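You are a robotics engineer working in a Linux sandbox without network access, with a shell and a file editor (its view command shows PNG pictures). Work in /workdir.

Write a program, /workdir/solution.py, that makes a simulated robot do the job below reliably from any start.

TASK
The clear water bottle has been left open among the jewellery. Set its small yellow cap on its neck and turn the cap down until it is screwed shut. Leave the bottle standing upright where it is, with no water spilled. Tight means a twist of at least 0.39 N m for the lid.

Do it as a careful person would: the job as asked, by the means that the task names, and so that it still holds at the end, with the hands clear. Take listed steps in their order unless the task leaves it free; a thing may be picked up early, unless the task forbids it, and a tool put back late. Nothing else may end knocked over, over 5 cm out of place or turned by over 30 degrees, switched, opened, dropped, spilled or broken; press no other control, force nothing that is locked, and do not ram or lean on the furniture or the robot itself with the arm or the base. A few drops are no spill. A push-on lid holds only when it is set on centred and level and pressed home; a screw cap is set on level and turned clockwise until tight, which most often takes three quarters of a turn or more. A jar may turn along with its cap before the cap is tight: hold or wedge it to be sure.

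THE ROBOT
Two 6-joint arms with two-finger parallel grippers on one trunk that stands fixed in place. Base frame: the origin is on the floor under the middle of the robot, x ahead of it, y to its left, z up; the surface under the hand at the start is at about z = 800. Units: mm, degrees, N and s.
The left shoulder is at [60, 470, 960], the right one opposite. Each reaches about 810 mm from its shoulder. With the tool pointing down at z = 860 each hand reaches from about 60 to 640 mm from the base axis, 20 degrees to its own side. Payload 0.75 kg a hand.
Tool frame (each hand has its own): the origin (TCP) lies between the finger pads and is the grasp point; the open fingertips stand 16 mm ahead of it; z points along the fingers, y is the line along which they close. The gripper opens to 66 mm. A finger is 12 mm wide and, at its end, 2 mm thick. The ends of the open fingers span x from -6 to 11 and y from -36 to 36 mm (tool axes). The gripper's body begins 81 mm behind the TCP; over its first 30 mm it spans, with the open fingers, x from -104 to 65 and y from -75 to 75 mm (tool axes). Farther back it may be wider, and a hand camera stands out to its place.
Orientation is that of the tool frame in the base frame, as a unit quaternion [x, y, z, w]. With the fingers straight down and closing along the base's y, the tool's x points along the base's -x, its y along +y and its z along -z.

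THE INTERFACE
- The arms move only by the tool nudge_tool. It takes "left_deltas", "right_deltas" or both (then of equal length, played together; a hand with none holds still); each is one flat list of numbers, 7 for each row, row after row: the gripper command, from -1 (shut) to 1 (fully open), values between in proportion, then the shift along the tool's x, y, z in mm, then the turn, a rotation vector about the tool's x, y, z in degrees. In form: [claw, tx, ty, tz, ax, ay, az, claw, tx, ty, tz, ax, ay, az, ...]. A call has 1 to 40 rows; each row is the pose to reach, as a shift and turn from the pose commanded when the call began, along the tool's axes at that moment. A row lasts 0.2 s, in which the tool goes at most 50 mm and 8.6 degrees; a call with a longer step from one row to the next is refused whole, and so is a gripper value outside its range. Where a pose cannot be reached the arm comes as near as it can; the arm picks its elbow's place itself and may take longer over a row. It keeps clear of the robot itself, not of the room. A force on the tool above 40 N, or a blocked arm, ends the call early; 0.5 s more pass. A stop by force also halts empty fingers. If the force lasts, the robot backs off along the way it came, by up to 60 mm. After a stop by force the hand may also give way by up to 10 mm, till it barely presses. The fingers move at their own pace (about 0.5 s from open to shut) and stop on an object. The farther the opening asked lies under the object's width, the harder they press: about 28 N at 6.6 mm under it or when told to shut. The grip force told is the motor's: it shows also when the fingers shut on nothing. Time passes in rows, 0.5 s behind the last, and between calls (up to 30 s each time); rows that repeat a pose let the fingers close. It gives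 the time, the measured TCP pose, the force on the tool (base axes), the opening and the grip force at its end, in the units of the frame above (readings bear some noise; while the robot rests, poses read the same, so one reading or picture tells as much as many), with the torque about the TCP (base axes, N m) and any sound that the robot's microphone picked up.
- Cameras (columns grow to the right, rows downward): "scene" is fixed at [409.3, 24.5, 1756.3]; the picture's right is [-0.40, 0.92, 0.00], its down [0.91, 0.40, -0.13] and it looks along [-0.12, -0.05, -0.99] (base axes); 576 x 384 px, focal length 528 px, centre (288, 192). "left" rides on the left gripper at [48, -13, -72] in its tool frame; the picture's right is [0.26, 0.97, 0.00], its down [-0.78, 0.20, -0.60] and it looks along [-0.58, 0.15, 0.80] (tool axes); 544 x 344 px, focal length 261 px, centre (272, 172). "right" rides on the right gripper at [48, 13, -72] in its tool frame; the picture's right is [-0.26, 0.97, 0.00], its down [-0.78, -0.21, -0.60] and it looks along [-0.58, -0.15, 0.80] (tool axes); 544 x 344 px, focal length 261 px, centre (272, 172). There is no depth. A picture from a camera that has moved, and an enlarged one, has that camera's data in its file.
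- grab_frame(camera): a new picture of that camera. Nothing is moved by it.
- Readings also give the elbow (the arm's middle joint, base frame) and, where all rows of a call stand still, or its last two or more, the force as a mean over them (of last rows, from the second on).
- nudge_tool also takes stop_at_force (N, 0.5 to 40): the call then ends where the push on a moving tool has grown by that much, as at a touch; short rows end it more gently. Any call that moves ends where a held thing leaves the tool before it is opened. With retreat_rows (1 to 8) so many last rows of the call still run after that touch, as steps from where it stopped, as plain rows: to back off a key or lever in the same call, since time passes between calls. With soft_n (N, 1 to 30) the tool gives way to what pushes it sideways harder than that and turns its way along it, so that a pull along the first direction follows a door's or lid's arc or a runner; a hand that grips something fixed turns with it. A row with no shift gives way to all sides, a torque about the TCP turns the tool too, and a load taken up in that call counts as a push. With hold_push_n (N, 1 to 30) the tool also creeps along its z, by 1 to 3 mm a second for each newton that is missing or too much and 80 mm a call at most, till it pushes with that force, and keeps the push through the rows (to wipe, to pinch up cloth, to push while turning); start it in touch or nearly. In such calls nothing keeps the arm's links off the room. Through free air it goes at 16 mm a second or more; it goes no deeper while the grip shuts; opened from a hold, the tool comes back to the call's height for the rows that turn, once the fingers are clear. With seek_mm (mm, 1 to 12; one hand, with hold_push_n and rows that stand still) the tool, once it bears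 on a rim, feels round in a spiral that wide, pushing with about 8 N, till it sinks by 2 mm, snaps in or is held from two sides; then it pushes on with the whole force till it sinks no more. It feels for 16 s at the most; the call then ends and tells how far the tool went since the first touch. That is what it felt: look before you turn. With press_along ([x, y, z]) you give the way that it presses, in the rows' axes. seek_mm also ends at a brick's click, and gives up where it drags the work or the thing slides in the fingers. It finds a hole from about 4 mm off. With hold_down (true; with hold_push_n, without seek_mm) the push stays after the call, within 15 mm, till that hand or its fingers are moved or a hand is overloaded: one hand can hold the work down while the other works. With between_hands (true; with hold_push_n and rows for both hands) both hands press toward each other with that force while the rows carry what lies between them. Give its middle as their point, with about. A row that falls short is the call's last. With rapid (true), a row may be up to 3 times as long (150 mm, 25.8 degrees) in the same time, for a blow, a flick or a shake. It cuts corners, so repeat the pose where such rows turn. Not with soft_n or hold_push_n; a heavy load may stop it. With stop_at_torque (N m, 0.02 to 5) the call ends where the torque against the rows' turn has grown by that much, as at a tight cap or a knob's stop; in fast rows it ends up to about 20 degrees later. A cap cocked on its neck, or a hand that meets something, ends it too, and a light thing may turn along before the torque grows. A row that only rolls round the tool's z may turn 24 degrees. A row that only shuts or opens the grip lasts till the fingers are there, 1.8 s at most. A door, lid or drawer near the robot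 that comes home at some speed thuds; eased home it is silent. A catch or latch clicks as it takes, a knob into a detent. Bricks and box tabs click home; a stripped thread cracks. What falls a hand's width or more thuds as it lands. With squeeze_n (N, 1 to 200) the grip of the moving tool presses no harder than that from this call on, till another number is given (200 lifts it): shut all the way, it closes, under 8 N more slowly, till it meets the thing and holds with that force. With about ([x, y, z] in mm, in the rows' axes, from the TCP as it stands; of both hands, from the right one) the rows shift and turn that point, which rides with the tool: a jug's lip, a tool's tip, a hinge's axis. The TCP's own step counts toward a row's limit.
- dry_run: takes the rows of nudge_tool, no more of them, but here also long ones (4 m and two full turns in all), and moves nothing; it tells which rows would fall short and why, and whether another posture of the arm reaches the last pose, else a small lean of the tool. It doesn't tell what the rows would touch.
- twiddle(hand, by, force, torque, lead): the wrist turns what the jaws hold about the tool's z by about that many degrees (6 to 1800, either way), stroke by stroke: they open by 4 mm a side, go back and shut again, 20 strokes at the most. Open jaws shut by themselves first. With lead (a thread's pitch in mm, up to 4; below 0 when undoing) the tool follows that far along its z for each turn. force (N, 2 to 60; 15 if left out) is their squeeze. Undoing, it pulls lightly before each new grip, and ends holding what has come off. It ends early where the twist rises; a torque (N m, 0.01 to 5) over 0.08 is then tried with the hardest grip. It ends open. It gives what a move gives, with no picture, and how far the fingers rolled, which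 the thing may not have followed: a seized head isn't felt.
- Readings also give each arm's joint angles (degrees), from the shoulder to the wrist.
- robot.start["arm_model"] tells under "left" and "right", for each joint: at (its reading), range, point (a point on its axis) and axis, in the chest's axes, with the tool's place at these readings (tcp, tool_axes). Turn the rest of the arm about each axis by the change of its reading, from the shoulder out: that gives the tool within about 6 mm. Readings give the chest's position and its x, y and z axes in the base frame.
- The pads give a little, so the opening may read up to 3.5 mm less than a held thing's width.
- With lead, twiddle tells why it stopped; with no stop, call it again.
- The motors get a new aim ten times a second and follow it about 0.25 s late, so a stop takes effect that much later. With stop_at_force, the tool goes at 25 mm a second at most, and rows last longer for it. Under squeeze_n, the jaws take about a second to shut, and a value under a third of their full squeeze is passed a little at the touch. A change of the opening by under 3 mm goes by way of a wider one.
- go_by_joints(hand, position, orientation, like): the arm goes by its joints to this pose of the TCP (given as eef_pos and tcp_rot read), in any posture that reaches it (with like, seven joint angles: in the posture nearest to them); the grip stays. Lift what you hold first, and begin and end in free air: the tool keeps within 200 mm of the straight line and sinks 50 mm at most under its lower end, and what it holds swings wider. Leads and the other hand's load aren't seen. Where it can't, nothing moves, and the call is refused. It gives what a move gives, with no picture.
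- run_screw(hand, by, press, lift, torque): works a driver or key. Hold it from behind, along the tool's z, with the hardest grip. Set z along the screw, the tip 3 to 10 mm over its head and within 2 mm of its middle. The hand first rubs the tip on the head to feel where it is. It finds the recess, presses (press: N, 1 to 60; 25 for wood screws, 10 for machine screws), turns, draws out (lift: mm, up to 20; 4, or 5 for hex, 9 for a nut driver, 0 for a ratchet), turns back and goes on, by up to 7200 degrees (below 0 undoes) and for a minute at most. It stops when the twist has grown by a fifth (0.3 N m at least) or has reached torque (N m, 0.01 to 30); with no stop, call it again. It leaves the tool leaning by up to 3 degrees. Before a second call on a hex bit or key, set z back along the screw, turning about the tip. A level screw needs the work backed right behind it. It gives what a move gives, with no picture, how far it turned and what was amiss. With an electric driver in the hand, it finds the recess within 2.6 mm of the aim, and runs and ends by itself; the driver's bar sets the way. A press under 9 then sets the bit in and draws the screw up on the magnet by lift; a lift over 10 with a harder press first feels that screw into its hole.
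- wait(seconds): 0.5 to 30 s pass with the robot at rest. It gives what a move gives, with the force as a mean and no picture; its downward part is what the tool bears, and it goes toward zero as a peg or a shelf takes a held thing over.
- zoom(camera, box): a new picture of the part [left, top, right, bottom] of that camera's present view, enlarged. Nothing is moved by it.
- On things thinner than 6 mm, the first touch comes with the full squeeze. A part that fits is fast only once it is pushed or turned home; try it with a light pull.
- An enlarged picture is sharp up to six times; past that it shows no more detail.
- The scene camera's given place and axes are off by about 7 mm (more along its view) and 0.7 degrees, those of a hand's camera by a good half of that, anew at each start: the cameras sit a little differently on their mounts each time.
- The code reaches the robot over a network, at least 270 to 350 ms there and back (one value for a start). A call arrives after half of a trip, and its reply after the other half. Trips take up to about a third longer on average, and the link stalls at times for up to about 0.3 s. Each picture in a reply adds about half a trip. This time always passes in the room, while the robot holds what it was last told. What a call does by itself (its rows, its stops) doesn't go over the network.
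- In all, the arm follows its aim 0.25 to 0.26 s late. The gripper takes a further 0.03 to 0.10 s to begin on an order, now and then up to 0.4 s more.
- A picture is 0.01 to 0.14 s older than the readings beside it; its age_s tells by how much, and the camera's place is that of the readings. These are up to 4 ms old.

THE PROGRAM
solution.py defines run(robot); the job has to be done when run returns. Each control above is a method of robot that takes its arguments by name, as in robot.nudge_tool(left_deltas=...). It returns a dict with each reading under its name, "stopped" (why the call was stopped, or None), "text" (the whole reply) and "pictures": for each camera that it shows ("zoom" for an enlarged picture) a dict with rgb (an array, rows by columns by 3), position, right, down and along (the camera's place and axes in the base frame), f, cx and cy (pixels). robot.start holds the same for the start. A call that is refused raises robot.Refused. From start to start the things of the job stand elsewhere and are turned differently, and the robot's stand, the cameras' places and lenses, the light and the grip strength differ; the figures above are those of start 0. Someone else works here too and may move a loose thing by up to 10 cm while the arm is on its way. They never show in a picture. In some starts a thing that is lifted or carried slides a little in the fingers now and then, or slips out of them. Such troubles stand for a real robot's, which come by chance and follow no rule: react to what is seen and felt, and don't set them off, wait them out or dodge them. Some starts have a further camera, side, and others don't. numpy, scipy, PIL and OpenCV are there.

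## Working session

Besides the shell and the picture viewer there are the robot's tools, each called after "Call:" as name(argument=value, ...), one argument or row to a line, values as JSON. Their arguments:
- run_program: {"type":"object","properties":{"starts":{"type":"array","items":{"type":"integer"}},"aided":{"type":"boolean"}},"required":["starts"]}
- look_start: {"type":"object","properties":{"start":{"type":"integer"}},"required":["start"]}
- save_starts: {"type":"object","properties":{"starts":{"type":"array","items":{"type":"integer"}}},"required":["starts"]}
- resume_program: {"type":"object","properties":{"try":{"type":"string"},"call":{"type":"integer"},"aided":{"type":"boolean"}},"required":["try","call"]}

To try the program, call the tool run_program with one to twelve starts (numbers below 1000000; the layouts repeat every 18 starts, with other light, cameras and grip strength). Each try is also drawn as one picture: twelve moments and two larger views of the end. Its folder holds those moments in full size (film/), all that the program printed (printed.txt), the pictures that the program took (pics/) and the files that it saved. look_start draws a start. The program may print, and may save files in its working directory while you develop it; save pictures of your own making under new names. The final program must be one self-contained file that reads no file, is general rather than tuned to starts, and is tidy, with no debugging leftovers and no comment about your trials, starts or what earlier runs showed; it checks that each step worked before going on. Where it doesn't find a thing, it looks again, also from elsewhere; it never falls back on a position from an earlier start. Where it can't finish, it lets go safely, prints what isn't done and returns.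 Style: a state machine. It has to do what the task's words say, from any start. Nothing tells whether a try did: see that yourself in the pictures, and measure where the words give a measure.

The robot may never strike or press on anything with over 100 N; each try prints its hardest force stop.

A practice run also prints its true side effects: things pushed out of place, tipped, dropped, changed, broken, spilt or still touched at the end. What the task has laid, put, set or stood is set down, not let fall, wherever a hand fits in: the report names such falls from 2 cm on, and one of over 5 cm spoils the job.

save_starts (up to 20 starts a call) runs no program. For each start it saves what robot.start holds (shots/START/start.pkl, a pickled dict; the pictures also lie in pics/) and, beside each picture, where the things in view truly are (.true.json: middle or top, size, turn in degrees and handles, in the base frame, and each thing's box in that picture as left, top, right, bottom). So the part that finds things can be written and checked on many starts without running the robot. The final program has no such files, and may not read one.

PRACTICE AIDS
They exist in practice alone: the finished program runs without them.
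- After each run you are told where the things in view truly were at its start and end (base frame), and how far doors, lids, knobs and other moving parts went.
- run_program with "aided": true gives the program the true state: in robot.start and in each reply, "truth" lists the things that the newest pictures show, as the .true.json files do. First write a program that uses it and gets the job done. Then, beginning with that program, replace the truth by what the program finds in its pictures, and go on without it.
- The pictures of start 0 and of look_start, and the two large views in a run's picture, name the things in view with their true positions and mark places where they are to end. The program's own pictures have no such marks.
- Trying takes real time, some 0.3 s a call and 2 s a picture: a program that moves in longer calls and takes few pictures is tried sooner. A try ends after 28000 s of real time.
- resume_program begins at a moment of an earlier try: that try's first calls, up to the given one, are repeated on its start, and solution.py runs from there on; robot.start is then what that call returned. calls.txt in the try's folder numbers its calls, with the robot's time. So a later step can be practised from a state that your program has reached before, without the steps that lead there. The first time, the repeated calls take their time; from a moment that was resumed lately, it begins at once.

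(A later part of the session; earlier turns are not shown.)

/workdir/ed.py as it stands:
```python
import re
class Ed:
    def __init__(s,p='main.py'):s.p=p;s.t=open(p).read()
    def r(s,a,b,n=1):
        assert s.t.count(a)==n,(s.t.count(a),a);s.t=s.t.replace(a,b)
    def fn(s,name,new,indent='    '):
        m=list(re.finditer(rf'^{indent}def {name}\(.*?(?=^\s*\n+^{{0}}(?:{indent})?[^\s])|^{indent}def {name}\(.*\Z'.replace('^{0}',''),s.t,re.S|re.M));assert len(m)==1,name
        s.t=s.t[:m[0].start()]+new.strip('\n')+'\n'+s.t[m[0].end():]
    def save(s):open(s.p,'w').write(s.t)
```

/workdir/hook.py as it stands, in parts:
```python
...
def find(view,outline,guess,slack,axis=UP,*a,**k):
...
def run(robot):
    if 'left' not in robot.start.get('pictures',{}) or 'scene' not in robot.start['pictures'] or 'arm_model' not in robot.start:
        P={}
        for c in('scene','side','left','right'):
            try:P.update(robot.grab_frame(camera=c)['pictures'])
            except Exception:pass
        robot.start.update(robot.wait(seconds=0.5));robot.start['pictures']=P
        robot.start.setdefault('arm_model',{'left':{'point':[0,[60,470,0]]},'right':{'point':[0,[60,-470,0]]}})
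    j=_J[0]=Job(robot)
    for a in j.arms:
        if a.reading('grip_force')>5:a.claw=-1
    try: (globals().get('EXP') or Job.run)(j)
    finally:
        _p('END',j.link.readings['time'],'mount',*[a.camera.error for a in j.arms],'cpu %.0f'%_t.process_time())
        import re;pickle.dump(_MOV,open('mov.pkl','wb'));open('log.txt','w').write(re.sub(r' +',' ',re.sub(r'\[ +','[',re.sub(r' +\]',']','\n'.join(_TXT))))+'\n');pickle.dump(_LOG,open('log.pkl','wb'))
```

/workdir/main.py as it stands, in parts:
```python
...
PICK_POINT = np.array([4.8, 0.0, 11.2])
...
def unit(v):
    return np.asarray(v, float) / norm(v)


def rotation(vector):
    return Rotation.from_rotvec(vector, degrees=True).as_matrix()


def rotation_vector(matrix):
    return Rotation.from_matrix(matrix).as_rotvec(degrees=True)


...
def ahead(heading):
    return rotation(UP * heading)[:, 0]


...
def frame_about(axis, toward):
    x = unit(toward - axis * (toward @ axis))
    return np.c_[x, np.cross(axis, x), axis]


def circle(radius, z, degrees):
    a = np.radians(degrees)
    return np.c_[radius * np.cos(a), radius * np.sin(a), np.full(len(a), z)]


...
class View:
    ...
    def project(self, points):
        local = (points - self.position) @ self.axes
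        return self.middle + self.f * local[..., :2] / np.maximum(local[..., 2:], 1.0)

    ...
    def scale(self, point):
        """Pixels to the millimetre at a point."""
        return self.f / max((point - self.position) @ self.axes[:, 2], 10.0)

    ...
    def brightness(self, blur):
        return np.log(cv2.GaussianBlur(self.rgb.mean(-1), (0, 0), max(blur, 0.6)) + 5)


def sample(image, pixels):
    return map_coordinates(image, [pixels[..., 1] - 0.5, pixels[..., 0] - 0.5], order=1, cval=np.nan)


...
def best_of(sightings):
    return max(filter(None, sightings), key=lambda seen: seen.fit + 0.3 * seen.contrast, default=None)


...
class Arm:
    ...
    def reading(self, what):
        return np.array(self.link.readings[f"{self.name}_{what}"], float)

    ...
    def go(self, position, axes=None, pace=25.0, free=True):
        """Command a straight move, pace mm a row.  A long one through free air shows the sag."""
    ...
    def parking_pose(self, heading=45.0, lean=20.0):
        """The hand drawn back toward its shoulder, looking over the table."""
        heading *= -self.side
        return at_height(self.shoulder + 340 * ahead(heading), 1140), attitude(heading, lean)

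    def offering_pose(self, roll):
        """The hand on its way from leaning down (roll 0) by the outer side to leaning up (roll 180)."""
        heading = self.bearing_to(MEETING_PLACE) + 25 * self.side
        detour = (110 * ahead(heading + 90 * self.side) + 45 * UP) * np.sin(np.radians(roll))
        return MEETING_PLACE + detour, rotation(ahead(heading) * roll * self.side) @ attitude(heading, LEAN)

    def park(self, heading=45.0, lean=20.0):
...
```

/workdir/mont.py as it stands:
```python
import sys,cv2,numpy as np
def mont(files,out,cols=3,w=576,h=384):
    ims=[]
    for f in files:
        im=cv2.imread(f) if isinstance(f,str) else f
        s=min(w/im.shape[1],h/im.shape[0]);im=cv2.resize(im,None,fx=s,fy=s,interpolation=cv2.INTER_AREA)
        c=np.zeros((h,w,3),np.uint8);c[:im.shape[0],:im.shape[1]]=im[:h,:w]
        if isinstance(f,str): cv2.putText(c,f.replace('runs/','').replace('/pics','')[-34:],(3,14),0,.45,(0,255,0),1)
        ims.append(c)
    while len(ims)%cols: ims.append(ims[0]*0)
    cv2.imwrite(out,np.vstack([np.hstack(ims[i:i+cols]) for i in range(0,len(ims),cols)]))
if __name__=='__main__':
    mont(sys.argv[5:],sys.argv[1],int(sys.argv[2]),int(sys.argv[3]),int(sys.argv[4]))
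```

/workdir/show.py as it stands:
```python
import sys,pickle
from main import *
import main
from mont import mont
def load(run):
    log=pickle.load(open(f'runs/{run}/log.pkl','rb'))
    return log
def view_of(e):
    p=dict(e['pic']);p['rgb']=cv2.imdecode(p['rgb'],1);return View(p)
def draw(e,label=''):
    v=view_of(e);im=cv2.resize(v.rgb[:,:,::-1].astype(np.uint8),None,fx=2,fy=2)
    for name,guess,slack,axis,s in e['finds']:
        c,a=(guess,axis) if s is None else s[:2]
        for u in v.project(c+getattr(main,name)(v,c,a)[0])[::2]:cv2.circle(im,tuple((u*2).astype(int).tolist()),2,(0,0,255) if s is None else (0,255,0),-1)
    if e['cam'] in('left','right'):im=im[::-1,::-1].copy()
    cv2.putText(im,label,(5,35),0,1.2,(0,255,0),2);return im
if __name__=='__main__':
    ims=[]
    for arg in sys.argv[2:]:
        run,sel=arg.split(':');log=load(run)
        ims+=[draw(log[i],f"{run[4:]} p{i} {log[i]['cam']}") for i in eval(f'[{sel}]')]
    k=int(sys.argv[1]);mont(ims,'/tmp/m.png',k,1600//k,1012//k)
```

View /workdir/runs/020_start16/film.png

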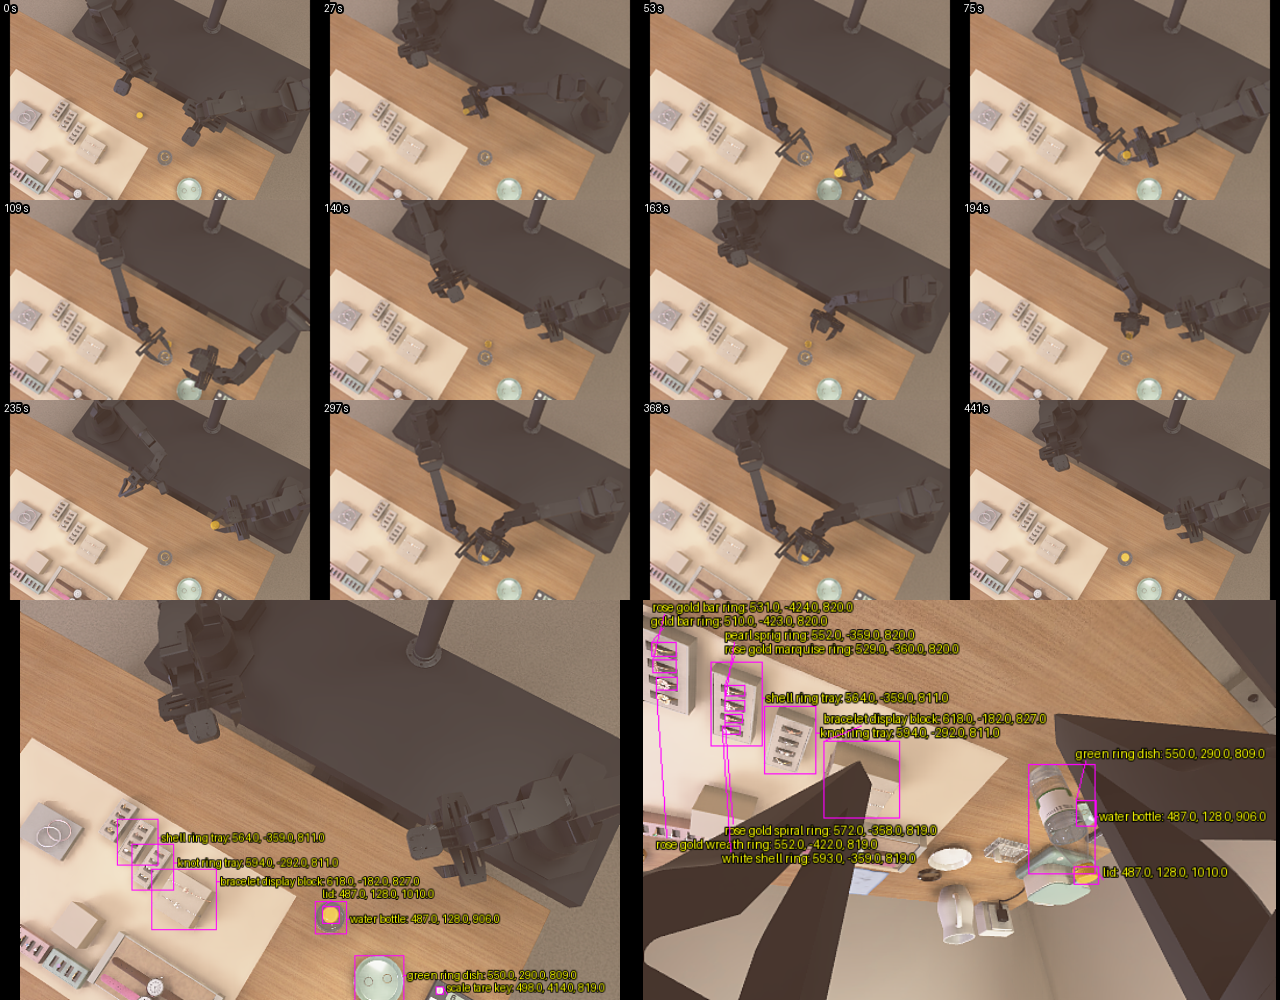

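```bash
cd /workdir && sed -n 127,132p runs/020_start16/calls.txt; cat main.py hook.py > solution.py; cat >> solution.py <<'E'
def EXP(j):
    l,r=j.arms
    def rep(t):print(t,l.position,l.reading('contact_force').round(),'|',r.position,r.reading('contact_force').round(),r.reading('joint angles').round())
    rep('start')
    for goal in (r.offering_pose(90),r.parking_pose()):
        p0,a0=r.command;turn=rotation_vector(goal[1]@a0.T)
        for s in np.arange(1,7)/6:
            try:r.go(p0+(goal[0]-p0)*s,rotation(turn*s)@a0)
            except Stopped as e:print(e)
            rep(round(s,2))
E
```

```text
127 217.0 s zoom
128 218.7 s nudge_tool
129 219.2 s zoom
130 221.6 s nudge_tool
131 223.1 s nudge_tool
132 225.2 s nudge_tool
```

Call:
resume_program(
  try="020_start16",
  call=134,
  aided=true,
)

```text
start 16: the program ran to its end; ended at 251 s after 17 calls; force stops 1, the hardest at 40 N; side effects: water bottle/cap is still touched; picture: runs/021_start16/film.png
truly, at the start (base frame, mm): water bottle middle [486.0, 126.0, 906.0], turned 85.0 degrees; lid middle [370.0, -80.0, 806.0], turned -90.0 degrees; green ring dish middle [550.0, 290.0, 809.0], turned -90.0 degrees; rose gold butterfly bracelet chain middle [596.0, -143.0, 844.0]; scale tare key middle [498.0, 414.0, 819.0], slid to -0.0 (shut 0.0, open 2.0)
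truly, at the end (base frame, mm): water bottle middle [486.0, 127.0, 906.0], turned 86.0 degrees; lid middle [286.0, 28.0, 1168.0], turned -132.0 degrees; rose gold marquise ring middle [529.0, -360.0, 820.0], turned -88.0 degrees; rose gold butterfly bracelet chain middle [599.0, -220.0, 844.0]; pearl sprig ring middle [552.0, -359.0, 820.0], turned -88.0 degrees; rose gold butterfly bracelet chain middle [596.0, -143.0, 844.0]; gold bar ring middle [510.0, -423.0, 820.0], turned -91.0 degrees; rose gold spiral ring middle [572.0, -358.0, 819.0], turned -88.0 degrees; rose gold bar ring middle [531.0, -424.0, 820.0], turned -91.0 degrees; shell ring tray middle [564.0, -359.0, 811.0], turned -88.0 degrees; knot ring tray middle [594.0, -292.0, 811.0], turned -91.0 degrees; rose gold wreath ring middle [552.0, -422.0, 819.0], turned -91.0 degrees; bracelet display block middle [618.0, -182.0, 827.0], turned -90.0 degrees; white shell ring middle [593.0, -359.0, 819.0], turned -88.0 degrees
truly, parts that move: scale tare key slides from 0 (shut) to 2 (open) mm: -0 at the start, -0 to -0 on the way, -0 at the end; cleaner start key slides from 0 (shut) to 2 (open) mm: -0 at the start, -0 to -0 on the way, -0 at the end
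start [ 281.4   25.5 1175.8] [ 5. -6.  9.] | [ 361.4  -75.2 1150.1] [ -3.   7. -17.] [ 76.  16.   0.  89. -92.  83.   9.]
0.17 [ 281.4   25.5 1176.3] [ 5. -6.  9.] | [ 361.5  -75.4 1150.3] [ -6.   4. -20.] [ 76.  16.   0.  89. -92.  83.   9.]
0.33 [ 281.3   25.7 1177.2] [ 5. -6.  8.] | [ 361.9  -75.2 1150.7] [ -3.  14. -20.] [ 76.  16.   0.  89. -92.  82.   9.]
0.5 [ 281.5   25.6 1178.4] [ 6. -6.  9.] | [ 362.3  -74.7 1151. ] [ -2.  24. -17.] [ 76.  16.   0.  89. -92.  82.   9.]
0.67 [ 281.4   25.5 1179.1] [ 5. -6. 10.] | [ 362.3  -74.8 1151.5] [ -3.  20. -21.] [ 76.  16.   0.  89. -92.  82.  10.]
0.83 [ 281.6   25.6 1180.1] [ 5. -6.  9.] | [ 363.2  -74.9 1152. ] [ -5.  19. -24.] [ 76.  16.   0.  89. -92.  82.  10.]
1.0 [ 282.1   26.  1181.3] [ 6. -6. 11.] | [ 363.9  -75.4 1152.4] [ -4.  19. -26.] [ 76.  16.   0.  89. -91.  82.  10.]
stopped in row 3 (right hand): the force on the tool passed its limit at 40 N (the readings are from after the stop); the commanded pose is now the measured one
0.17 [ 279.8   26.4 1178.6] [-4.  6. -2.] | [ 369.2  -86.9 1142.1] [5. 2. 3.] [ 75.  15.   0.  89. -86.  82.  13.]
0.33 [ 280.2   26.1 1179.7] [-1.  2. -1.] | [ 342.5 -124.7 1149.1] [-0.  0. -9.] [ 74.   5.   0.  88. -64.  82.  11.]
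0.5 [ 280.3   26.1 1180. ] [-0.  0. -1.] | [ 331.1 -150.  1145.7] [ 0.  6. -4.] [ 71.   0.   0.  88. -50.  82.  10.]
0.67 [ 280.4   26.1 1180.1] [-0.  2. -0.] | [ 321.  -173.  1144.2] [ 4. 11.  4.] [ 65.  -5.   0.  88. -35.  82.   9.]
0.83 [ 280.8   26.2 1180.3] [-1.  1.  0.] | [ 310.2 -198.4 1141.3] [ 8. 13. 10.] [ 57. -10.   0.  90. -19.  81.   6.]
1.0 [ 280.8   26.2 1180.4] [ 0. -0. -2.] | [ 302.7 -222.5 1136.8] [10. 10.  8.] [ 46. -14.   0.  92.  -1.  82.   0.]
```

```bash
cd /workdir && python - <<'E'
from ed import Ed
e=Ed()
e.r("np.array([300.0, 0.0, 1130.0])","np.array([280.0, 0.0, 1160.0])")
e.r("""                taker.go(taker.command[0] - 70 * ahead(heading))
                giver.park()""","""                taker.park()
                giver.park()""")
e.save()
E
cat main.py hook.py > solution.py; for t in 012_start14:42 013_start14:63 013_start2:74 013_start5:70; do d=${t%:*}; c=${t#*:}; grep -E "^#$c " runs/$d/log.txt | cut -c1-220; done
```

```text
#42 73.3 l [ 299.9  232.4 1146. ] e [-0.5  2.8  6. ] h-45 F [  9 -10   8] Mz 0.02 0.04 Mt -0.01 g 0.0 23.7 q [ 44 -16  93   0  83   0] w[513 181 906]y3t0 l[310  92 806]y-33t180
#63 98.5 l [ 301.2  229.  1136. ] e [ 0.8 -0.6 -4. ] h-45 F [ 3 -3  0] Mz -0.04 0.07 Mt 0.06 g 59.3 0.0 q [ 45 -15  94   0  82   0] w[516 181 906]y3t0 l[420 318 806]y-94t180
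#74 125.5 l [ 297.6  227.3 1144.8] e [-3.1 -2.3  4.8] h-45 F [ 8 -9  9] Mz 0.04 -0.07 Mt -0.03 g 66.0 0.0 q [ 46 -16  94  -1  81   1] w[528  60 906]y-178t0 l[536 173 814]y7t146
#70 112.6 l [ 300.8  224.7 1138.5] e [ 0.3 -4.7 -1.5] h-45 F [ 8 -8  6] Mz -0.02 0.07 Mt -0.02 g 66.0 0.0 q [ 46 -15  93  -1  81   1] w[625  85 906]y116t0
```

Call:
resume_program(
  try="012_start14",
  call=42,
  aided=true,
)

```text
start 14: the program ran to its end; ended at 220 s after 93 calls; force stops 0; side effects: none; picture: runs/022_start14/film.png
truly, at the start (base frame, mm): water bottle middle [513.0, 181.0, 906.0], turned 2.0 degrees; lid middle [370.0, -80.0, 806.0], turned -90.0 degrees; green ring dish middle [550.0, 290.0, 809.0], turned -90.0 degrees; rose gold butterfly bracelet chain middle [596.0, -143.0, 844.0]
truly, at the end (base frame, mm): water bottle middle [513.0, 181.0, 906.0], turned 3.0 degrees; lid middle [338.0, 115.0, 806.0], turned -43.0 degrees; rose gold marquise ring middle [529.0, -360.0, 820.0], turned -88.0 degrees; rose gold butterfly bracelet middle [599.0, -182.0, 854.0], turned -88.0 degrees; rose gold butterfly bracelet chain middle [599.0, -220.0, 844.0]; green ring dish middle [550.0, 290.0, 809.0], turned -90.0 degrees; pearl sprig ring middle [552.0, -359.0, 820.0], turned -88.0 degrees; rose gold butterfly bracelet chain middle [596.0, -143.0, 844.0]; gold bar ring middle [510.0, -423.0, 820.0], turned -91.0 degrees; dull silver twist ring middle [562.0, 272.0, 805.0], turned -30.0 degrees; rose gold spiral ring middle [572.0, -358.0, 819.0], turned -88.0 degrees; rose gold bar ring middle [531.0, -424.0, 820.0], turned -91.0 degrees; shell ring tray middle [564.0, -359.0, 811.0], turned -88.0 degrees; silver butterfly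 bracelet middle [636.0, -181.0, 854.0], turned -88.0 degrees; knot ring tray middle [594.0, -292.0, 811.0], turned -91.0 degrees; silver butterfly bracelet chain middle [636.0, -219.0, 846.0]
truly, parts that move: cleaner start key slides from 0 (shut) to 2 (open) mm: -0 at the start, -0 to -0 on the way, -0 at the end; cleaner lid turns from 0 (shut) to 105 (open) degrees: -0 at the start, -0 to -0 on the way, -0 at the end; scale tare key slides from 0 (shut) to 2 (open) mm: -0 at the start, -0 to -0 on the way, -0 at the end
Not done: the cap is not on the bottle; the overturned cap does not pass from hand to hand.
```

Call:
resume_program(
  try="013_start2",
  call=74,
  aided=true,
)

```text
start 2: the program ran to its end; ended at 951 s after 368 calls; force stops 0; side effects: none; picture: runs/023_start2/film.png
truly, at the start (base frame, mm): water bottle middle [528.0, 60.0, 906.0], turned -178.0 degrees; lid middle [370.0, -130.0, 806.0], turned -90.0 degrees
truly, at the end (base frame, mm): 
truly, parts that move: scale tare key slides from 0 (shut) to 2 (open) mm: -0 at the start, -0 to -0 on the way, -0 at the end; cleaner start key slides from 0 (shut) to 2 (open) mm: -0 at the start, -0 to -0 on the way, -0 at the end; cleaner lid turns from 0 (shut) to 105 (open) degrees: -0 at the start, -0 to -0 on the way, -0 at the end
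Not done: the cap is not on the bottle; the step 'seat_cap' keeps failing.
```

```bash
cd /workdir && python sm.py 022; python sm.py 023 | cut -c1-700; sed -n '/STATE hand_over/,/STATE let_go/p' runs/022_start14/log.txt | cut -c1-200 | head -30
```

```text
start14  loc pick loc pick carry hand_over let_go_safely | w[513, 181] d0,0 yaw0 tilt0 MISS 0 oor 0 stop 0 seek 0 over 0 F28 H [] | ot done: the cap is not on the bottle; the overturned cap does not pass from hand to hand.
start2  STD sight seat sight seat sight seat sight seat sight seat recover r seat sight seat sight seat sight seat sight let_go_safely | w[528, 60] d4,-1 yaw-3 tilt1 MISS 4 oor 0 stop 1 seek 17 over 88 F30 H ['18.8'] | Not done: the cap is not on the bottle; the step 'seat_cap' keeps failing.
STATE hand_over 128.3 turned 0 twist 0.00 heads 56 -24 -73 drift [0. 0. 0.]
#39 132.6 r [349.6 -79.7 1202.6] e [-1. 4.7 -2.4] h124 F [3 7 3] Mz 0.32 0.00 g 30.2 q [78 12 85 -90 82 7] w[513 181 906]y3t0 l[363 -92 1201]y-135t93
#40 136.6 r [274.7 -3.2 1154.] e [-1.5 -0.4 6.2] h-140 F [-1 1 4] Mz -0.22 0.03 g 30.0 q [74 23 110 -157 94 -24] w[513 181 906]y3t0 l[281 -7 1166]y169t4
#41 137.9 l [297.3 232.7 1143.8] e [-3. 3.1 3.8] h-45 F [-1 2 -2] Mz 0.02 -0.17 g 66.0 q [45 -16 94 0 82 0] w[513 181 906]y3t0 l[281 -6 1166]y169t4
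#42 140.6 l [242.6 42.2 1222.1] miss [0.8 -3.5 -5.3] e [-2.3 6.5 2.8] h-50 F [-4 14 -11] Mz 0.08 -0.12 g 66.0 q [74 -1 71 -18 70 23] w[513 181 906]y3t0 l[281 -6 1165]y169t4
 p21 left cap_ [266.2 0.2 1172.6] d [-13.8 0.2 12.6] tilt [4.5 2.8] 0.75 0.61 tool [0.4 -9.3 68.5]
#44 144.3 l [264.6 3.3 1197.3] miss [-0.5 0.2 -2.1] e [-4.6 5.6 1.6] h-50 F [-7 15 -10] Mz 0.15 -0.09 g 66.0 q [71 5 68 -12 64 24] w[513 181 906]y3t0 l[281 -6 1164]y169t4
 p22 left cap_ [266.1 3.1 1172.8] d [-0.2 2.8 0.2] tilt [2.4 0.3] 0.67 0.69 tool [16.2 3.1 18.2]
#46 146.6 l [265.5 6. 1176.3] miss [0.7 0.2 -7.3] e [-1. -4.5 -9.5] h-49 F [7 -17 11] Mz 0.06 -0.10 g 66.0 q [70 4 73 -13 61 25] w[513 181 906]y3t0 l[282 -6 1164]y169t4
 p23 left cap_ [267.6 4.2 1173.1] d [1.5 1.1 0.3] tilt [3.7 -0.6] 0.68 0.67 tool [0.2 0.6 4.2]
#48 148.7 l [266.6 6.1 1182.6] miss [0.3 -0.6 -1.4] e [-3.9 3.1 3.] h-50 F [-6 15 -12] Mz -0.05 -0.17 g 66.0 q [70 5 71 -12 63 24] w[513 181 906]y3t0 l[282 -6 1163]y169t4
 p24 left cap_ [267.1 3.7 1172.5] d [-0.5 -0.5 -0.6] tilt [3. 0.3] 0.69 0.69 tool [5.4 -0.5 8.9]
#50 151.3 l [272.7 9.6 1185.5] e [2.2 6.6 5.9] h-49 F [-1 12 -3] Mz 0.00 0.05 g 1.4 q [70 5 70 -13 63 23] w[513 181 906]y3t0 l[288 -9 1160]y168t3
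#51 153.0 l [267.9 6.8 1184.1] e [-2.6 3.8 4.5] h-50 F [-2 4 1] Mz 0.07 -0.16 g 66.0 q [70 5 70 -12 63 23] w[513 181 906]y3t0 l[284 -7 1160]y168t3
#52 154.8 l [224.4 64.4 1251.] miss [-3.7 2.4 2.4] e [-3.1 -2.8 -10.4] h-50 F [1 0 -9] Mz -0.18 -0.12 g 66.0 q [76 -5 70 -19 74 24] w[513 181 906]y3t0 l[284 -6 1160]y169t3
 p25 left cap_ [266.8 -0.2 1168.4] d [-13.2 -0.2 8.4] tilt [6.4 1.7] 0.77 0.62 tool [4.8 -8.7 112.7]
#54 159.6 l [270.6 0.9 1188.5] miss [4.5 -1.6 -6.8] e [-4.5 5.1 2.4] h-50 F [-6 15 -12] Mz 0.05 -0.13 g 66.0 q [69 7 66 -9 66 22] w[513 181 906]y3t0 l[284 -6 1160]y169t3
 p26 left cap_ [269.4 2.5 1169.8] d [2.6 2.7 1.4] tilt [1.3 0.7] 0.70 0.57 tool [13.8 2.1 12.7]
#56 162.0 l [268.6 5.9 1178.5] miss [0.3 0.8 -2.1] e [0.5 -2.5 -9.4] h-50 F [8 -19 11] Mz 0.03 -0.07 g 66.0 q [70 5 71 -11 62 24] w[513 181 906]y3t0 l[284 -6 1160]y169t3
 p27 left cap_ [269.2 4.1 1169.7] d [-0.2 1.6 -0.1] tilt [3.1 0.2] 0.68 0.68 tool [4.7 0.1 7.7]
#58 164.1 l [266.5 7.5 1185.] miss [-1.6 0.9 4.4] e [-1.2 -1.9 -12.7] h-50 F [1 2 -9] Mz -0.14 -0.08 g 66.0 q [70 5 71 -13 63 24] w[513 181 906]y3t0 l[284 -6 1160]y169t3
 p28 left cap_ [268.7 3.4 1169.3] d [-0.5 -0.7 -0.4] tilt [2.7 0.6] 0.67 0.63 tool [7.5 0.1 14.6]
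#60 166.6 l [268.2 6. 1180.5] miss [0.7 0.1 0.3] e [-3.9 4.1 9.5] h-50 F [0 -3 8] Mz 0.07 -0.07 g 66.0 q [70 5 72 -13 62 23] w[513 181 906]y3t0 l[284 -6 1160]y169t3
 p29 left cap_ [269.1 3.9 1168.9] d [0.4 0.5 -0.4] tilt [2.8 0.9] 0.68 0.64 tool [6.4 -0.1 10.]
#62 169.2 l [273.9 10.2 1181.8] e [1.8 8.3 10.8] h-50 F [-1 8 2] Mz 0.01 -0.08 g 1.0 q [70 4 72 -14 62 23] w[513 181 906]y3t0 l[289 -9 1157]y168t3
#63 171.1 l [270. 6.4 1177.] e [-2.1 4.5 6.] h-50 F [-1 8 -4] Mz -0.14 -0.15 g 65.5 q [70 5 72 -13 62 23] w[513 181 906]y3t0 l[284 -6 1158]y169t3
#64 172.8 l [248.1 39.9 1221.1] miss [-0.5 2.3 4.3] e [-0.4 -1.9 -12.3] h-50 F [2 -1 -8] Mz -0.18 -0.09 g 65.5 q [73 -1 72 -18 68 24] w[513 181 906]y3t0 l[284 -6 1158]y169t3
 p30 left cap_ [267.7 1. 1166.3] d [-12.3 1. 6.3] tilt [5. 1.3] 0.75 0.66 tool [9.3 -9.9 68.7]
#66 176.7 l [266.9 0.4 1192.3] miss [0.2 -3.1 -0.9] e [-5.3 4.9 1.6] h-50 F [-6 15 -12] Mz 0.12 -0.09 g 65.5 q [70 6 67 -11 65 23] w[513 181 906]y3t0 l[284 -5 1158]y169t3
 p31 left cap_ [268.6 3. 1166.4] d [0.9 2. 0.1] tilt [1.3 2.] 0.70 0.59 tool [18.1 5.3 18.1]
```

```bash
cd /workdir && awk '/STATE seat_cap/{n++} n<2' runs/023_start2/log.txt | grep -v "scene" | sed -E 's/ e \[[^]]*\]//; s/ Mz \S+ \S+//; s/ q \[[^]]*\]//' | cut -c1-170 | head -90
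```

```text
STATE prepare 129.2 turned 0 twist 0.00 heads 0 0 0 drift [0. 0. 0.]
#1 130.3 l [298.7 232.1 1143.5] h-45 F [0 -2 0] g 66.0 w[528 60 906]y-178t0 l[536 173 814]y7t146
#3 132.0 r [298. -233.3 1144.4] h45 F [-6 -8 -11] g 65.5 w[528 60 906]y-178t0 l[536 173 814]y7t146
STATE locate 132.0 turned 0 twist 0.00 heads 0 0 0 drift [0. 0. 0.]
STATE pick_cap 132.0 turned 0 twist 0.00 heads 73 -12 -70 drift [0. 0. 0.]
#9 138.8 l [537.7 238. 1097.6] h-88 F [-22 4 -9] g 66.0 w[528 60 906]y-178t0 l[536 173 814]y7t146
#11 142.4 l [537.3 233.6 875.2] miss [-4.2 -2.2 -6.3] h-88 F [5 -1 5] g 66.0 w[528 60 906]y-178t0 l[536 173 814]y7t146
 p7 left cap_ [545.7 167.8 829.9] d [1.8 0.2 23.4] tilt [-5.4 -25.4] 0.95 0.78 tool [-14.7 6.9 78.7]
 p7 left cap_ [553.1 141.4 820.] d [9.2 -26.3 13.5] tilt [4.9 17.7] v 0.88 0.71 tool [-26.7 13.6 104.4]
 p8 left cap_ [545.5 169. 830.5] d [-0.2 1.2 0.7] tilt [-5.5 -24.9] 0.95 0.77 tool [-14.3 6.8 77.4]
 p8 left cap_ [545.6 169.2 829.8] d [-0.1 1.4 -0.] tilt [7. 14.6] v 0.61 0.64 tool [-13.7 6.8 77.7]
#14 148.4 l [544.6 164.9 858.3] miss [0.4 -3.3 -0.3] h-90 F [-20 11 0] g 66.0 w[528 60 906]y-178t0 l[536 173 814]y7t146
 p9 left cap_ [534.7 173. 820.7] d [-10.8 3.9 -9.8] tilt [-4.2 -30.6] 0.88 0.59 tool [19.7 -14. 31.5]
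#16 150.7 l [530.8 172.7 833.1] miss [-2.7 1. -4.7] h-89 F [20 -11 -4] g 66.0 w[528 60 906]y-178t0 l[536 173 814]y7t146
 p10 left cap_ [535.9 175.3 818.9] d [1.2 2.3 -1.9] tilt [-3.6 -30.5] 0.75 0.64 tool [6.6 3.8 13.3]
#18 153.4 l [535.7 174.4 828.9] miss [1. 0.7 -2.] h-89 F [-20 10 1] g 66.0 w[528 60 906]y-178t0 l[536 173 814]y7t146
 p11 left cap_ [535.7 175.5 819.3] d [-0.2 0.2 0.4] tilt [-3.7 -30.6] 0.73 0.63 tool [3.6 -1. 8.9]
#20 155.7 l [535.1 174.7 830.1] miss [0.5 1. -1.2] h-89 F [-18 11 1] g 66.0 w[528 59 907]y-178t0 l[536 173 814]y7t146
 p12 left cap_ [535.7 175.2 819.1] d [0. -0.4 -0.2] tilt [-3.5 -30.6] 0.77 0.65 tool [3.1 -0.3 10.6]
#22 158.2 l [535.3 174.2 830.4] h-89 F [-17 9 0] g 30.5 w[528 59 907]y-178t0 l[537 173 814]y7t146
#23 160.3 l [533. 201.7 873.7] h-89 F [21 -11 -3] g 31.0 w[528 60 906]y-178t0 l[534 201 857]y7t146
STATE carry_cap 160.3 turned 0 twist 0.00 heads 73 -12 -70 drift [0. 0. 0.]
#24 162.8 l [535.1 203.8 1085.8] miss [2.1 2.1 0.8] h-88 F [-24 12 -14] g 30.5 w[528 60 906]y-178t0 l[540 201 1070]y11t146
#25 165.7 l [521.8 173.9 1073.2] miss [-1.5 1.7 -1.] h-41 F [18 -8 5] g 30.5 w[528 60 906]y-178t0 l[524 163 1060]y57t176
STATE hold_bottle 165.7 turned 0 twist 0.00 heads 73 -12 -70 drift [0. 0. 0.]
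SWING
#26 169.3 r [410.5 -84.9 1017.7] h47 F [2 1 7] g 65.5 w[528 60 906]y-178t0 l[524 163 1060]y57t176
#28 172.0 r [499.1 -53. 991.7] miss [-1.8 1.3 -7.8] h73 F [-14 -5 3] g 65.5 w[528 60 906]y-178t0 l[523 164 1060]y57t176
 p14 right ring [512.5 62.2 1001.] d [-22.1 6.6 1.5] tilt [-3.2 -0.7] 0.86 0.76 tool [-10.5 21.3 113.9]
#30 176.2 r [503.6 17.1 1005.5] miss [3. -1.7 -1.5] h75 F [-14 -12 3] g 65.5 w[528 60 906]y-178t0 l[523 164 1060]y57t176
 p15 right ring [514.5 62.6 1000.4] d [2. 0.4 -0.7] tilt [-3.5 -0.2] 0.80 0.81 tool [4.7 1.6 46.8]
#32 179.2 r [511.1 63.6 1002.8] miss [-3.4 1. -3.6] h75 F [-16 -16 2] g 65.5 w[528 60 906]y-178t0 l[523 164 1060]y57t176
 p16 right ring [514.3 60.2 996.4] d [-0.2 -2.4 -4.] tilt [-1.4 3.4] 0.68 0.77 tool [6.6 -3.7 -2.4]
#34 181.7 r [513.5 60. 997.2] miss [-0.8 -0.2 -5.2] h75 F [3 4 4] g 65.5 w[528 60 906]y-178t0 l[523 164 1061]y57t176
 p17 right ring [513.9 59.8 996.3] d [-0.4 -0.3 -0.1] tilt [-2. 3.1] 0.57 0.78 tool [0.9 -0.4 -0.]
#36 184.0 r [513.4 59.3 994.5] h75 F [4 3 4] g 65.5 w[528 60 906]y-178t0 l[522 164 1061]y57t176
#37 185.8 r [513.7 60. 956.6] miss [-0.2 0.2 1.3] h75 F [-11 -10 5] g 65.5 w[528 60 906]y-178t0 l[522 164 1061]y57t176
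#38 187.9 r [514.3 59.9 957.] h75 F [-8 -6 6] g 49.5 w[528 60 906]y-179t0 l[522 164 1062]y57t176
#39 189.1 r [515.2 59.8 956.9] miss [0.9 -0.1 23.9] h75 F [-11 -10 11] g 49.5 w[529 60 907]y-179t0 l[522 164 1062]y57t176
STATE sight_neck 189.1 turned 0 twist 0.00 heads 73 -12 -70 drift [0. 0. 0.]
#40 190.2 l [514.7 177.3 1064.7] miss [0.3 0. 0.5] h-41 F [16 -10 4] g 30.5 w[529 60 907]y-179t0 l[517 167 1051]y57t176
 p18 left ring [532.8 63. 1005.2] d [-1.8 7.4 5.7] tilt [5.4 3.1] 0.96 0.74 tool [-20.6 -74.4 104.7]
#42 193.3 l [522.2 123.1 1048.4] miss [1.3 -1.2 0.6] h-41 F [-16 11 -6] g 30.5 w[529 60 907]y-179t0 l[524 111 1036]y57t176
 p19 left ring [532. 67.1 1002.7] d [-0.9 4.1 -0.3] tilt [4.8 4.4] 0.97 0.94 tool [1.4 -36.2 63.2]
 p20 left cap_ [531. 115.9 1036.2] d [5. -3.5 -2.6] tilt [-2.2 1.7] 0.68 0.77 tool [0.7 0.3 16.6]
 p20 left cap_ [531.2 115.8 1036.1] d [5.1 -3.6 -2.6] tilt [-2.3 1.8] 0.68 0.77 tool [0.7 0.3 16.8]
#45 197.2 l [514.3 82.3 1042.4] miss [0. 0.1 0.6] h-41 F [-15 13 -6] g 30.5 w[529 60 907]y-179t0 l[515 70 1031]y57t176
STATE seat_cap 197.2 turned 0 twist 0.00 heads 73 -12 -70 drift [0. 0. 0.]
 p21 left cap_ [523.3 74.9 1029.8] d [0.4 -0.2 -0.2] tilt [-2.1 1.8] 0.64 0.74 tool [0.6 0.4 17.1]
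 p21 left cap_ [523.2 74.9 1029.8] d [0.4 -0.2 -0.2] tilt [-2.1 1.8] 0.64 0.76 tool [0.6 0.4 17.1]
 p21 left ring [530.9 68.3 999.8] d [-1. 1.2 0.8] tilt [5.3 2.6] 0.92 0.87 tool [14.5 0.6 45.6]
 OVER 11.5 29.6 ang 7.4
#47 200.1 l [524.1 78.5 1036.7] miss [-1.9 1. -2.8] h-41 F [-18 12 -6] g 30.5 w[529 60 907]y-179t0 l[525 67 1023]y57t176
 p22 left cap_ [526.5 73.7 1025.4] d [-4.7 2.9 2.2] tilt [9. 0.8] 0.71 0.66 tool [3.5 -0.8 12.]
 p22 left cap_ [530.9 71.6 1023.1] d [-0.4 0.8 -0.1] tilt [6.2 2.6] 0.73 0.72 tool [1.2 0.7 16.7]
 p22 left ring [530.1 66.8 1002.5] d [-0.9 -1.5 2.7] tilt [4.1 4.2] 0.93 0.98 tool [12.7 -1.2 34.4]
 OVER 3.4 20.9 ang 2.2
#49 203.5 l [524.8 75.5 1036.3] miss [0.1 -0. -2.8] h-41 F [19 -15 4] g 30.5 w[529 60 907]y-179t0 l[526 64 1022]y57t177
 p23 left cap_ [532.2 68.1 1023.3] d [0.3 -0.3 0.4] tilt [4.6 3.6] 0.73 0.75 tool [0.7 0.6 16.7]
 p23 left cap_ [532.2 68.1 1023.3] d [0.3 -0.3 0.4] tilt [4.6 3.6] 0.73 0.75 tool [0.7 0.7 16.7]
 p23 left ring [530.4 67.3 1002.4] d [0.4 0.5 -0.] tilt [4.2 3.9] 0.94 0.98 tool [15. 1. 32.]
 OVER 0.6 20.9 ang 0.4
#51 206.1 l [524.9 75.5 1033.6] miss [1.1 -0. 6.3] h-41 F [19 -12 7] g 30.5 w[529 61 907]y-179t0 l[525 63 1020]y57t178
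 p24 left cap_ [532.3 68.2 1020.4] d [-0.3 0.2 -0.3] tilt [3.7 4.3] 0.73 0.72 tool [1.2 0.6 16.7]
 p24 left cap_ [532.3 68.2 1020.4] d [-0.3 0.1 -0.3] tilt [3.7 4.3] 0.73 0.72 tool [1.1 0.6 16.7]
 p24 left ring [530.8 67.7 1001.8] d [0.3 0.5 -0.7] tilt [4.7 3.2] 0.91 0.96 tool [14.3 1.1 30.]
 OVER 0.7 18.7 ang 1.1
#53 225.9 l [527.4 76.1 1032.5] h-41 F [13 -5 16] g 30.2 w[530 60 907]y-179t0 l[527 63 1020]y57t176 the left tool went since the first touch: [2.1, -0.4, -0.2]
#54 227.4 l [518.8 75.7 1059.] h-42 F [-15 11 -9] g 30.5 w[529 61 907]y-179t0 l[520 64 1045]y57t178
SWING
#55 228.6 l [519. 75.4 1055.5] h-42 F [1 0 4] g 30.5 w[529 61 907]y-179t0 l[520 63 1042]y57t178
 p25 left cap_ [526.7 67.4 1041.7] d [0.4 -0.5 -0.7] tilt [3.7 4.4] 0.72 0.72 tool [1.2 0.6 17.7]
 p25 left cap_ [526.7 67.4 1041.7] d [0.4 -0.5 -0.7] tilt [3.8 4.5] 0.72 0.72 tool [1.2 0.6 17.6]
 p25 left ring [528.6 66.8 1002.9] d [-2.2 -1. 1.1] tilt [4. 4.4] 0.94 0.94 tool [25.9 5.2 47.3]
 OVER 5.1 38.5 ang 0.5
#57 232.2 l [524.1 73.7 1034.] miss [1.2 -2.9 -9.1] h-42 F [-2 1 8] g 30.5 w[530 61 907]y-179t0 l[524 62 1020]y57t177
 p26 left cap_ [531. 66.2 1021.] d [-0.6 0.4 0.9] tilt [4.7 3.7] 0.72 0.69 tool [1.1 0.4 16.5]
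 p26 left cap_ [531.1 66.2 1021.] d [-0.6 0.3 0.9] tilt [4.7 3.7] 0.72 0.71 tool [1. 0.4 16.5]
 p26 left ring [531.5 66.7 1002.] d [2.9 -0.1 -0.9] tilt [4.7 3.2] 0.91 0.96 tool [13.5 2.9 30.6]
 OVER 2.5 18.8 ang 0.3
#59 235.0 l [528.7 72.6 1034.] miss [2.3 -2.9 -4.4] h-42 F [-18 12 -3] g 30.5 w[530 60 907]y-179t0 l[529 61 1020]y57t177
 p27 left cap_ [536.1 65.3 1020.8] d [0.5 0.2 -0.2] tilt [4.5 3.7] 0.73 0.72 tool [0.9 0.8 16.8]
 p27 left cap_ [536.1 65.3 1020.8] d [0.5 0.1 -0.2] tilt [4.5 3.7] 0.73 0.74 tool [0.9 0.8 16.8]
 p27 left ring [531.7 66.8 1002.4] d [0.3 0.1 0.4] tilt [4.8 3.4] 0.92 0.97 tool [16.4 0.8 27.8]
 OVER 3.9 18.6 ang 0.3
#61 238.2 l [528.5 75. 1033.9] miss [2.3 -0.5 -5.1] h-42 F [17 -14 6] g 30.2 w[530 61 907]y-179t0 l[529 63 1020]y57t177
 p28 left cap_ [535.2 68.1 1020.9] d [-0.7 0.2 0.4] tilt [4.7 2.7] 0.72 0.72 tool [1.2 0.5 16.1]
 p28 left cap_ [535.2 68.1 1020.9] d [-0.7 0.2 0.4] tilt [4.7 2.7] 0.72 0.73 tool [1.2 0.5 16.1]
 p28 left ring [530.8 67.7 1002.3] d [-0.9 0.9 -0.] tilt [4.5 3.4] 0.93 0.93 tool [15.8 -0.9 28.4]
 OVER 3.0 18.8 ang 0.7
```

```bash
cd /workdir && python show.py 3 022_start14:21,24,29 020_start16:22 023_start2:8,20; sed -n '/STATE pick_cap/,/STATE hand_over/p' runs/022_start14/log.txt | tail -8 | sed -E 's/ e \[[^]]*\]//; s/ Mz \S+ \S+//; s/ q \[[^]]*\]//' | cut -c1-170
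```

```text
 p19 right cap_ [307.7 97.5 808.3] d [-2. 0.8 -0.] tilt [3.3 1.] v 0.77 0.97 tool [3. 0.2 15.7]
#34 121.0 r [307.4 92.5 820.2] miss [0.3 -0.3 0.6] h91 F [-2 -7 6] g 66.0 w[513 181 906]y3t0 l[310 92 806]y-33t180
 p20 right cap_ [307.8 97.4 808.1] d [0.1 -0.1 -0.3] tilt [3.4 0.8] v 0.80 0.97 tool [5.3 0.2 11.9]
#36 123.3 r [306.9 93.7 820.7] h91 F [-1 -2 5] g 30.5 w[513 181 906]y3t0 l[310 93 807]y-33t180
#37 125.4 r [305.4 63.6 859.8] h91 F [8 13 -8] g 30.5 w[513 181 906]y3t0 l[308 63 846]y-33t179
STATE carry_cap 125.4 turned 0 twist 0.00 heads 56 -24 -73 drift [0. 0. 0.]
#38 128.3 r [309.7 67.1 1069.8] miss [4.3 3.5 -15.2] h91 F [-1 -2 -7] g 30.2 w[513 181 906]y3t0 l[312 66 1055]y-36t178
STATE hand_over 128.3 turned 0 twist 0.00 heads 56 -24 -73 drift [0. 0. 0.]
```

View /tmp/m.png

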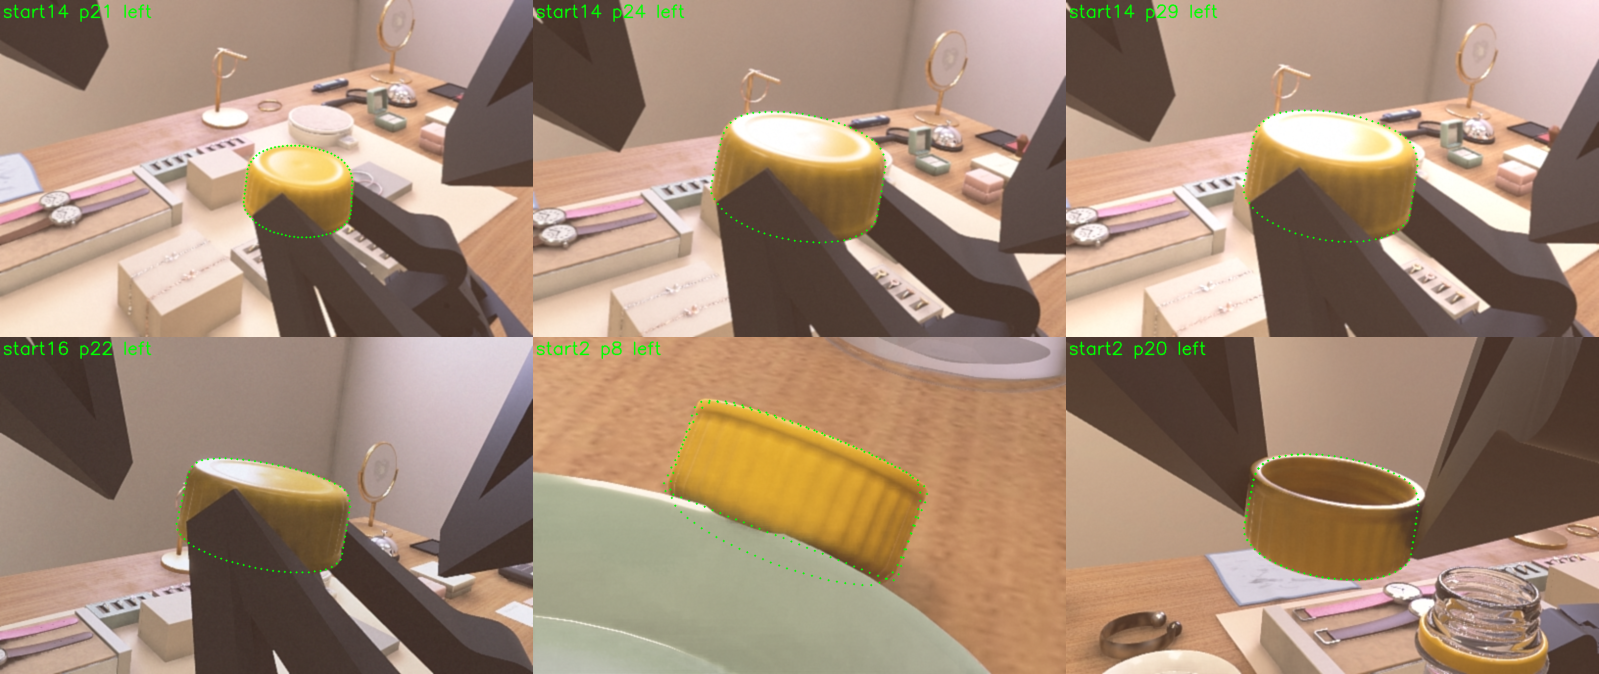

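```bash
cd /workdir && grep END runs/022_start14/log.txt runs/012_start14/log.txt; cat t10.py; cat t11.py | head -40
```

```text
runs/022_start14/log.txt:END 220.3 mount [-1.7 -5.4 -14.8] [-0.1 -1.3 -2.1] cpu 15
runs/012_start14/log.txt:END 73.3 mount [-8.3 -2.1  1.1] [-0.5 -0.8 -2.9] cpu 3
import sys,time
from show import *
from multiprocessing import Pool
np.set_printoptions(precision=1,suppress=True,linewidth=200)
def one(d):
    log=load(d);out=[];R=[]
    for i,e in enumerate(log):
        c=e['cam']
        if c not in('left','right') or not 28<e['now'][c+'_grip_width']<34 or not e['finds'] or e['finds'][0][0]!='cap_outline':continue
        if len(R)>=22:break
        p=np.array(e['now'][c+'_eef_pos']);A=Rotation.from_quat(e['now'][c+'_tcp_rot']).as_matrix()
        r=find(view_of(e),cap_outline,p+A@PICK_POINT,7.0,A@unit([-1,0,-1]))
        if r is None:out.append(f'{i}:MISS');continue
        R.append(np.r_[i,A.T@(r.centre-p),r.contrast,r.fit,np.degrees((A.T@r.axis)[0]+.707)*1.41])
    R=np.array(R);m=np.median(R,0)
    for r in R:
        if norm(r[1:4]-m[1:4])>2.5:out.append(f'{r[0]:.0f}:{r[1:]}')
    return f"{d} n{len(R)} med {m[1:]} sd {R[:,1:].std(0)} minfit {R[:,5].min():.2f} "+' '.join(out)
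if __name__=='__main__':
    for l in Pool(2).imap(one,sys.argv[1:]):print(l,flush=True)
import sys,time
from show import *
from multiprocessing import Pool
np.set_printoptions(precision=1,suppress=True,linewidth=200)
def one(d):
    log=load(d);out=[];ims=[];n=0
    for i,e in enumerate(log[:24]):
        c=e['cam'];g=e['now'].get(c+'_grip_width',66)
        for k,(name,guess,sl,ax,s) in enumerate(e['finds']):
            if name=="cap_outline" and g<62:continue
            if name=='cap_outline' and g<62:
                if k:continue
                r=find_cap_on_neck(view_of(e),*e.get('neck',(guess,sl,ax)))
            elif 55<g<62:continue
            else:r=find(view_of(e),getattr(main,name),guess,sl,ax)
            n+=1
            if ax[2]<0:continue
            if (r is None)!=(s is None) or (r and norm(r.centre-s[0])>0.03*norm(s[0]-e['pic']['position'])):
                f=lambda s:'None' if s is None else f'{s[2]:.2f}/{s[3]:.2f}'
                out.append(f'{i}{c[:2]}.{name[0]}:{f(s)}>{f(r)}')
                if not(name=='cap_outline' and g<62 and r and r.fit>0.8):ims.append(draw(dict(e,finds=[(name,guess,sl,ax,r)]),f'{d} p{i}'))
    return f"{d} n{n} "+' '.join(out),ims
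if __name__=='__main__':
    I=[]
    for l,ims in Pool(2).imap(one,sys.argv[1:]):print(l,flush=True);I+=ims
    if I:mont(I[:25],'/tmp/m.png',5,320,202)
```

```bash
cd /workdir && sed -i "s/if a.reading('grip_force')>5:a.claw=-1/if a.reading('grip_force')>5 and 'EXP' in globals():a.claw=-1/" hook.py && cat > t14.py <<'E'
import sys,time,glob
from show import *
from multiprocessing import Pool
def one(d):
    log=load(d);out=[]
    for i,e in enumerate(log):
        c=e['cam']
        if c not in('left','right') or not 28<e['now'][c+'_grip_width']<34 or not e['finds'] or e['finds'][0][0]!='cap_outline':continue
        if len(out)>=(6 if d=='023_start2' else 2):break
        p=np.array(e['now'][c+'_eef_pos']);A=Rotation.from_quat(e['now'][c+'_tcp_rot']).as_matrix();v=view_of(e)
        a,b=(find(v,cap_outline,p+A@PICK_POINT,7.0,s*A@unit([-1,0,-1])) for s in(1,-1))
        r=best_of([a,b])
        if r is None:out.append('none');continue
        up=r.axis*np.sign(r.axis[2]);F=frame_about(up,v.position-r.centre);B=v.brightness(0.2*v.scale(r.centre))
        mid=sample(B,v.project(r.centre+circle(8,6.5,np.arange(0,360,10))@F.T)).mean()
        rim=sample(B,v.project(r.centre+circle(15,6.5,np.arange(-50,50,4))@F.T)).mean()
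        f=lambda s:'None' if s is None else f'{s.fit+.3*s.contrast:.2f}'
        out.append(f'{f(a)}/{f(b)} {mid-rim:+.2f}')
    return f"{d[4:]} "+' | '.join(out)
if __name__=='__main__':
    for l in Pool(2).imap(one,[d[5:] for p in sys.argv[1:] for d in sorted(glob.glob(f'runs/{p}*'))]):print(l,flush=True)
E
python t14.py 023 016 018 019
```

```text
start2 0.97/0.99 -0.71 | 0.95/0.80 -0.77 | 0.88/0.90 -0.51 | 0.97/0.96 -0.61 | 0.96/0.82 -0.66 | 0.94/0.89 -0.61
start10 0.93/None +0.55 | 0.98/None +0.65
start14 1.08/0.77 +0.44 | 1.03/0.75 +0.58
start15 0.98/0.80 +0.29 | 1.00/0.81 +0.27
start16 1.03/None +0.48 | 1.06/0.74 +0.60
start17 0.94/None +0.45 | 0.94/None +0.45
start23 1.13/0.78 +0.57 | 1.11/0.69 +0.65
start3 1.05/0.67 +0.66 | 1.03/None +0.76
start5 1.07/0.71 +0.55 | 1.07/0.63 +0.67
start8 1.11/None +1.07 | 1.08/None +0.99
start9 1.01/0.61 +0.65 | 1.03/None +0.64
start10 0.97/None +0.61 | 0.98/0.76 +0.69
start15 1.08/0.80 +0.24 | 1.06/0.88 +0.27
start17 0.96/None +0.39 | 1.00/None +0.59
start3 1.06/0.65 +0.65 | 0.98/None +0.65
start5 1.09/0.76 +0.54 | 1.11/0.62 +0.63
start9 1.01/0.61 +0.74 | 1.01/None +0.67
start108 1.00/None +0.82 | 1.04/0.69 +0.79
start109 1.00/None +0.61 | 1.00/None +0.50
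start110 1.21/0.86 +0.60 | 1.19/0.86 +0.75
start112 0.97/0.77 +0.22 | 1.03/0.89 +0.23
start114 1.01/0.70 +0.52 | 1.01/0.72 +0.55
start115 0.98/0.79 +0.26 | 0.98/0.83 +0.26
start116 1.05/None +0.82 | 1.07/0.62 +0.86
start119 1.08/0.79 +0.41 | 1.00/0.65 +0.52
start120 1.01/0.80 +0.33 | 1.05/0.73 +0.30
start121 1.03/0.76 +0.40 | 1.10/0.61 +0.56
start122 1.18/0.88 +0.59 | 1.18/0.86 +0.68
start124 1.10/None +0.62 | 1.06/None +0.75
```

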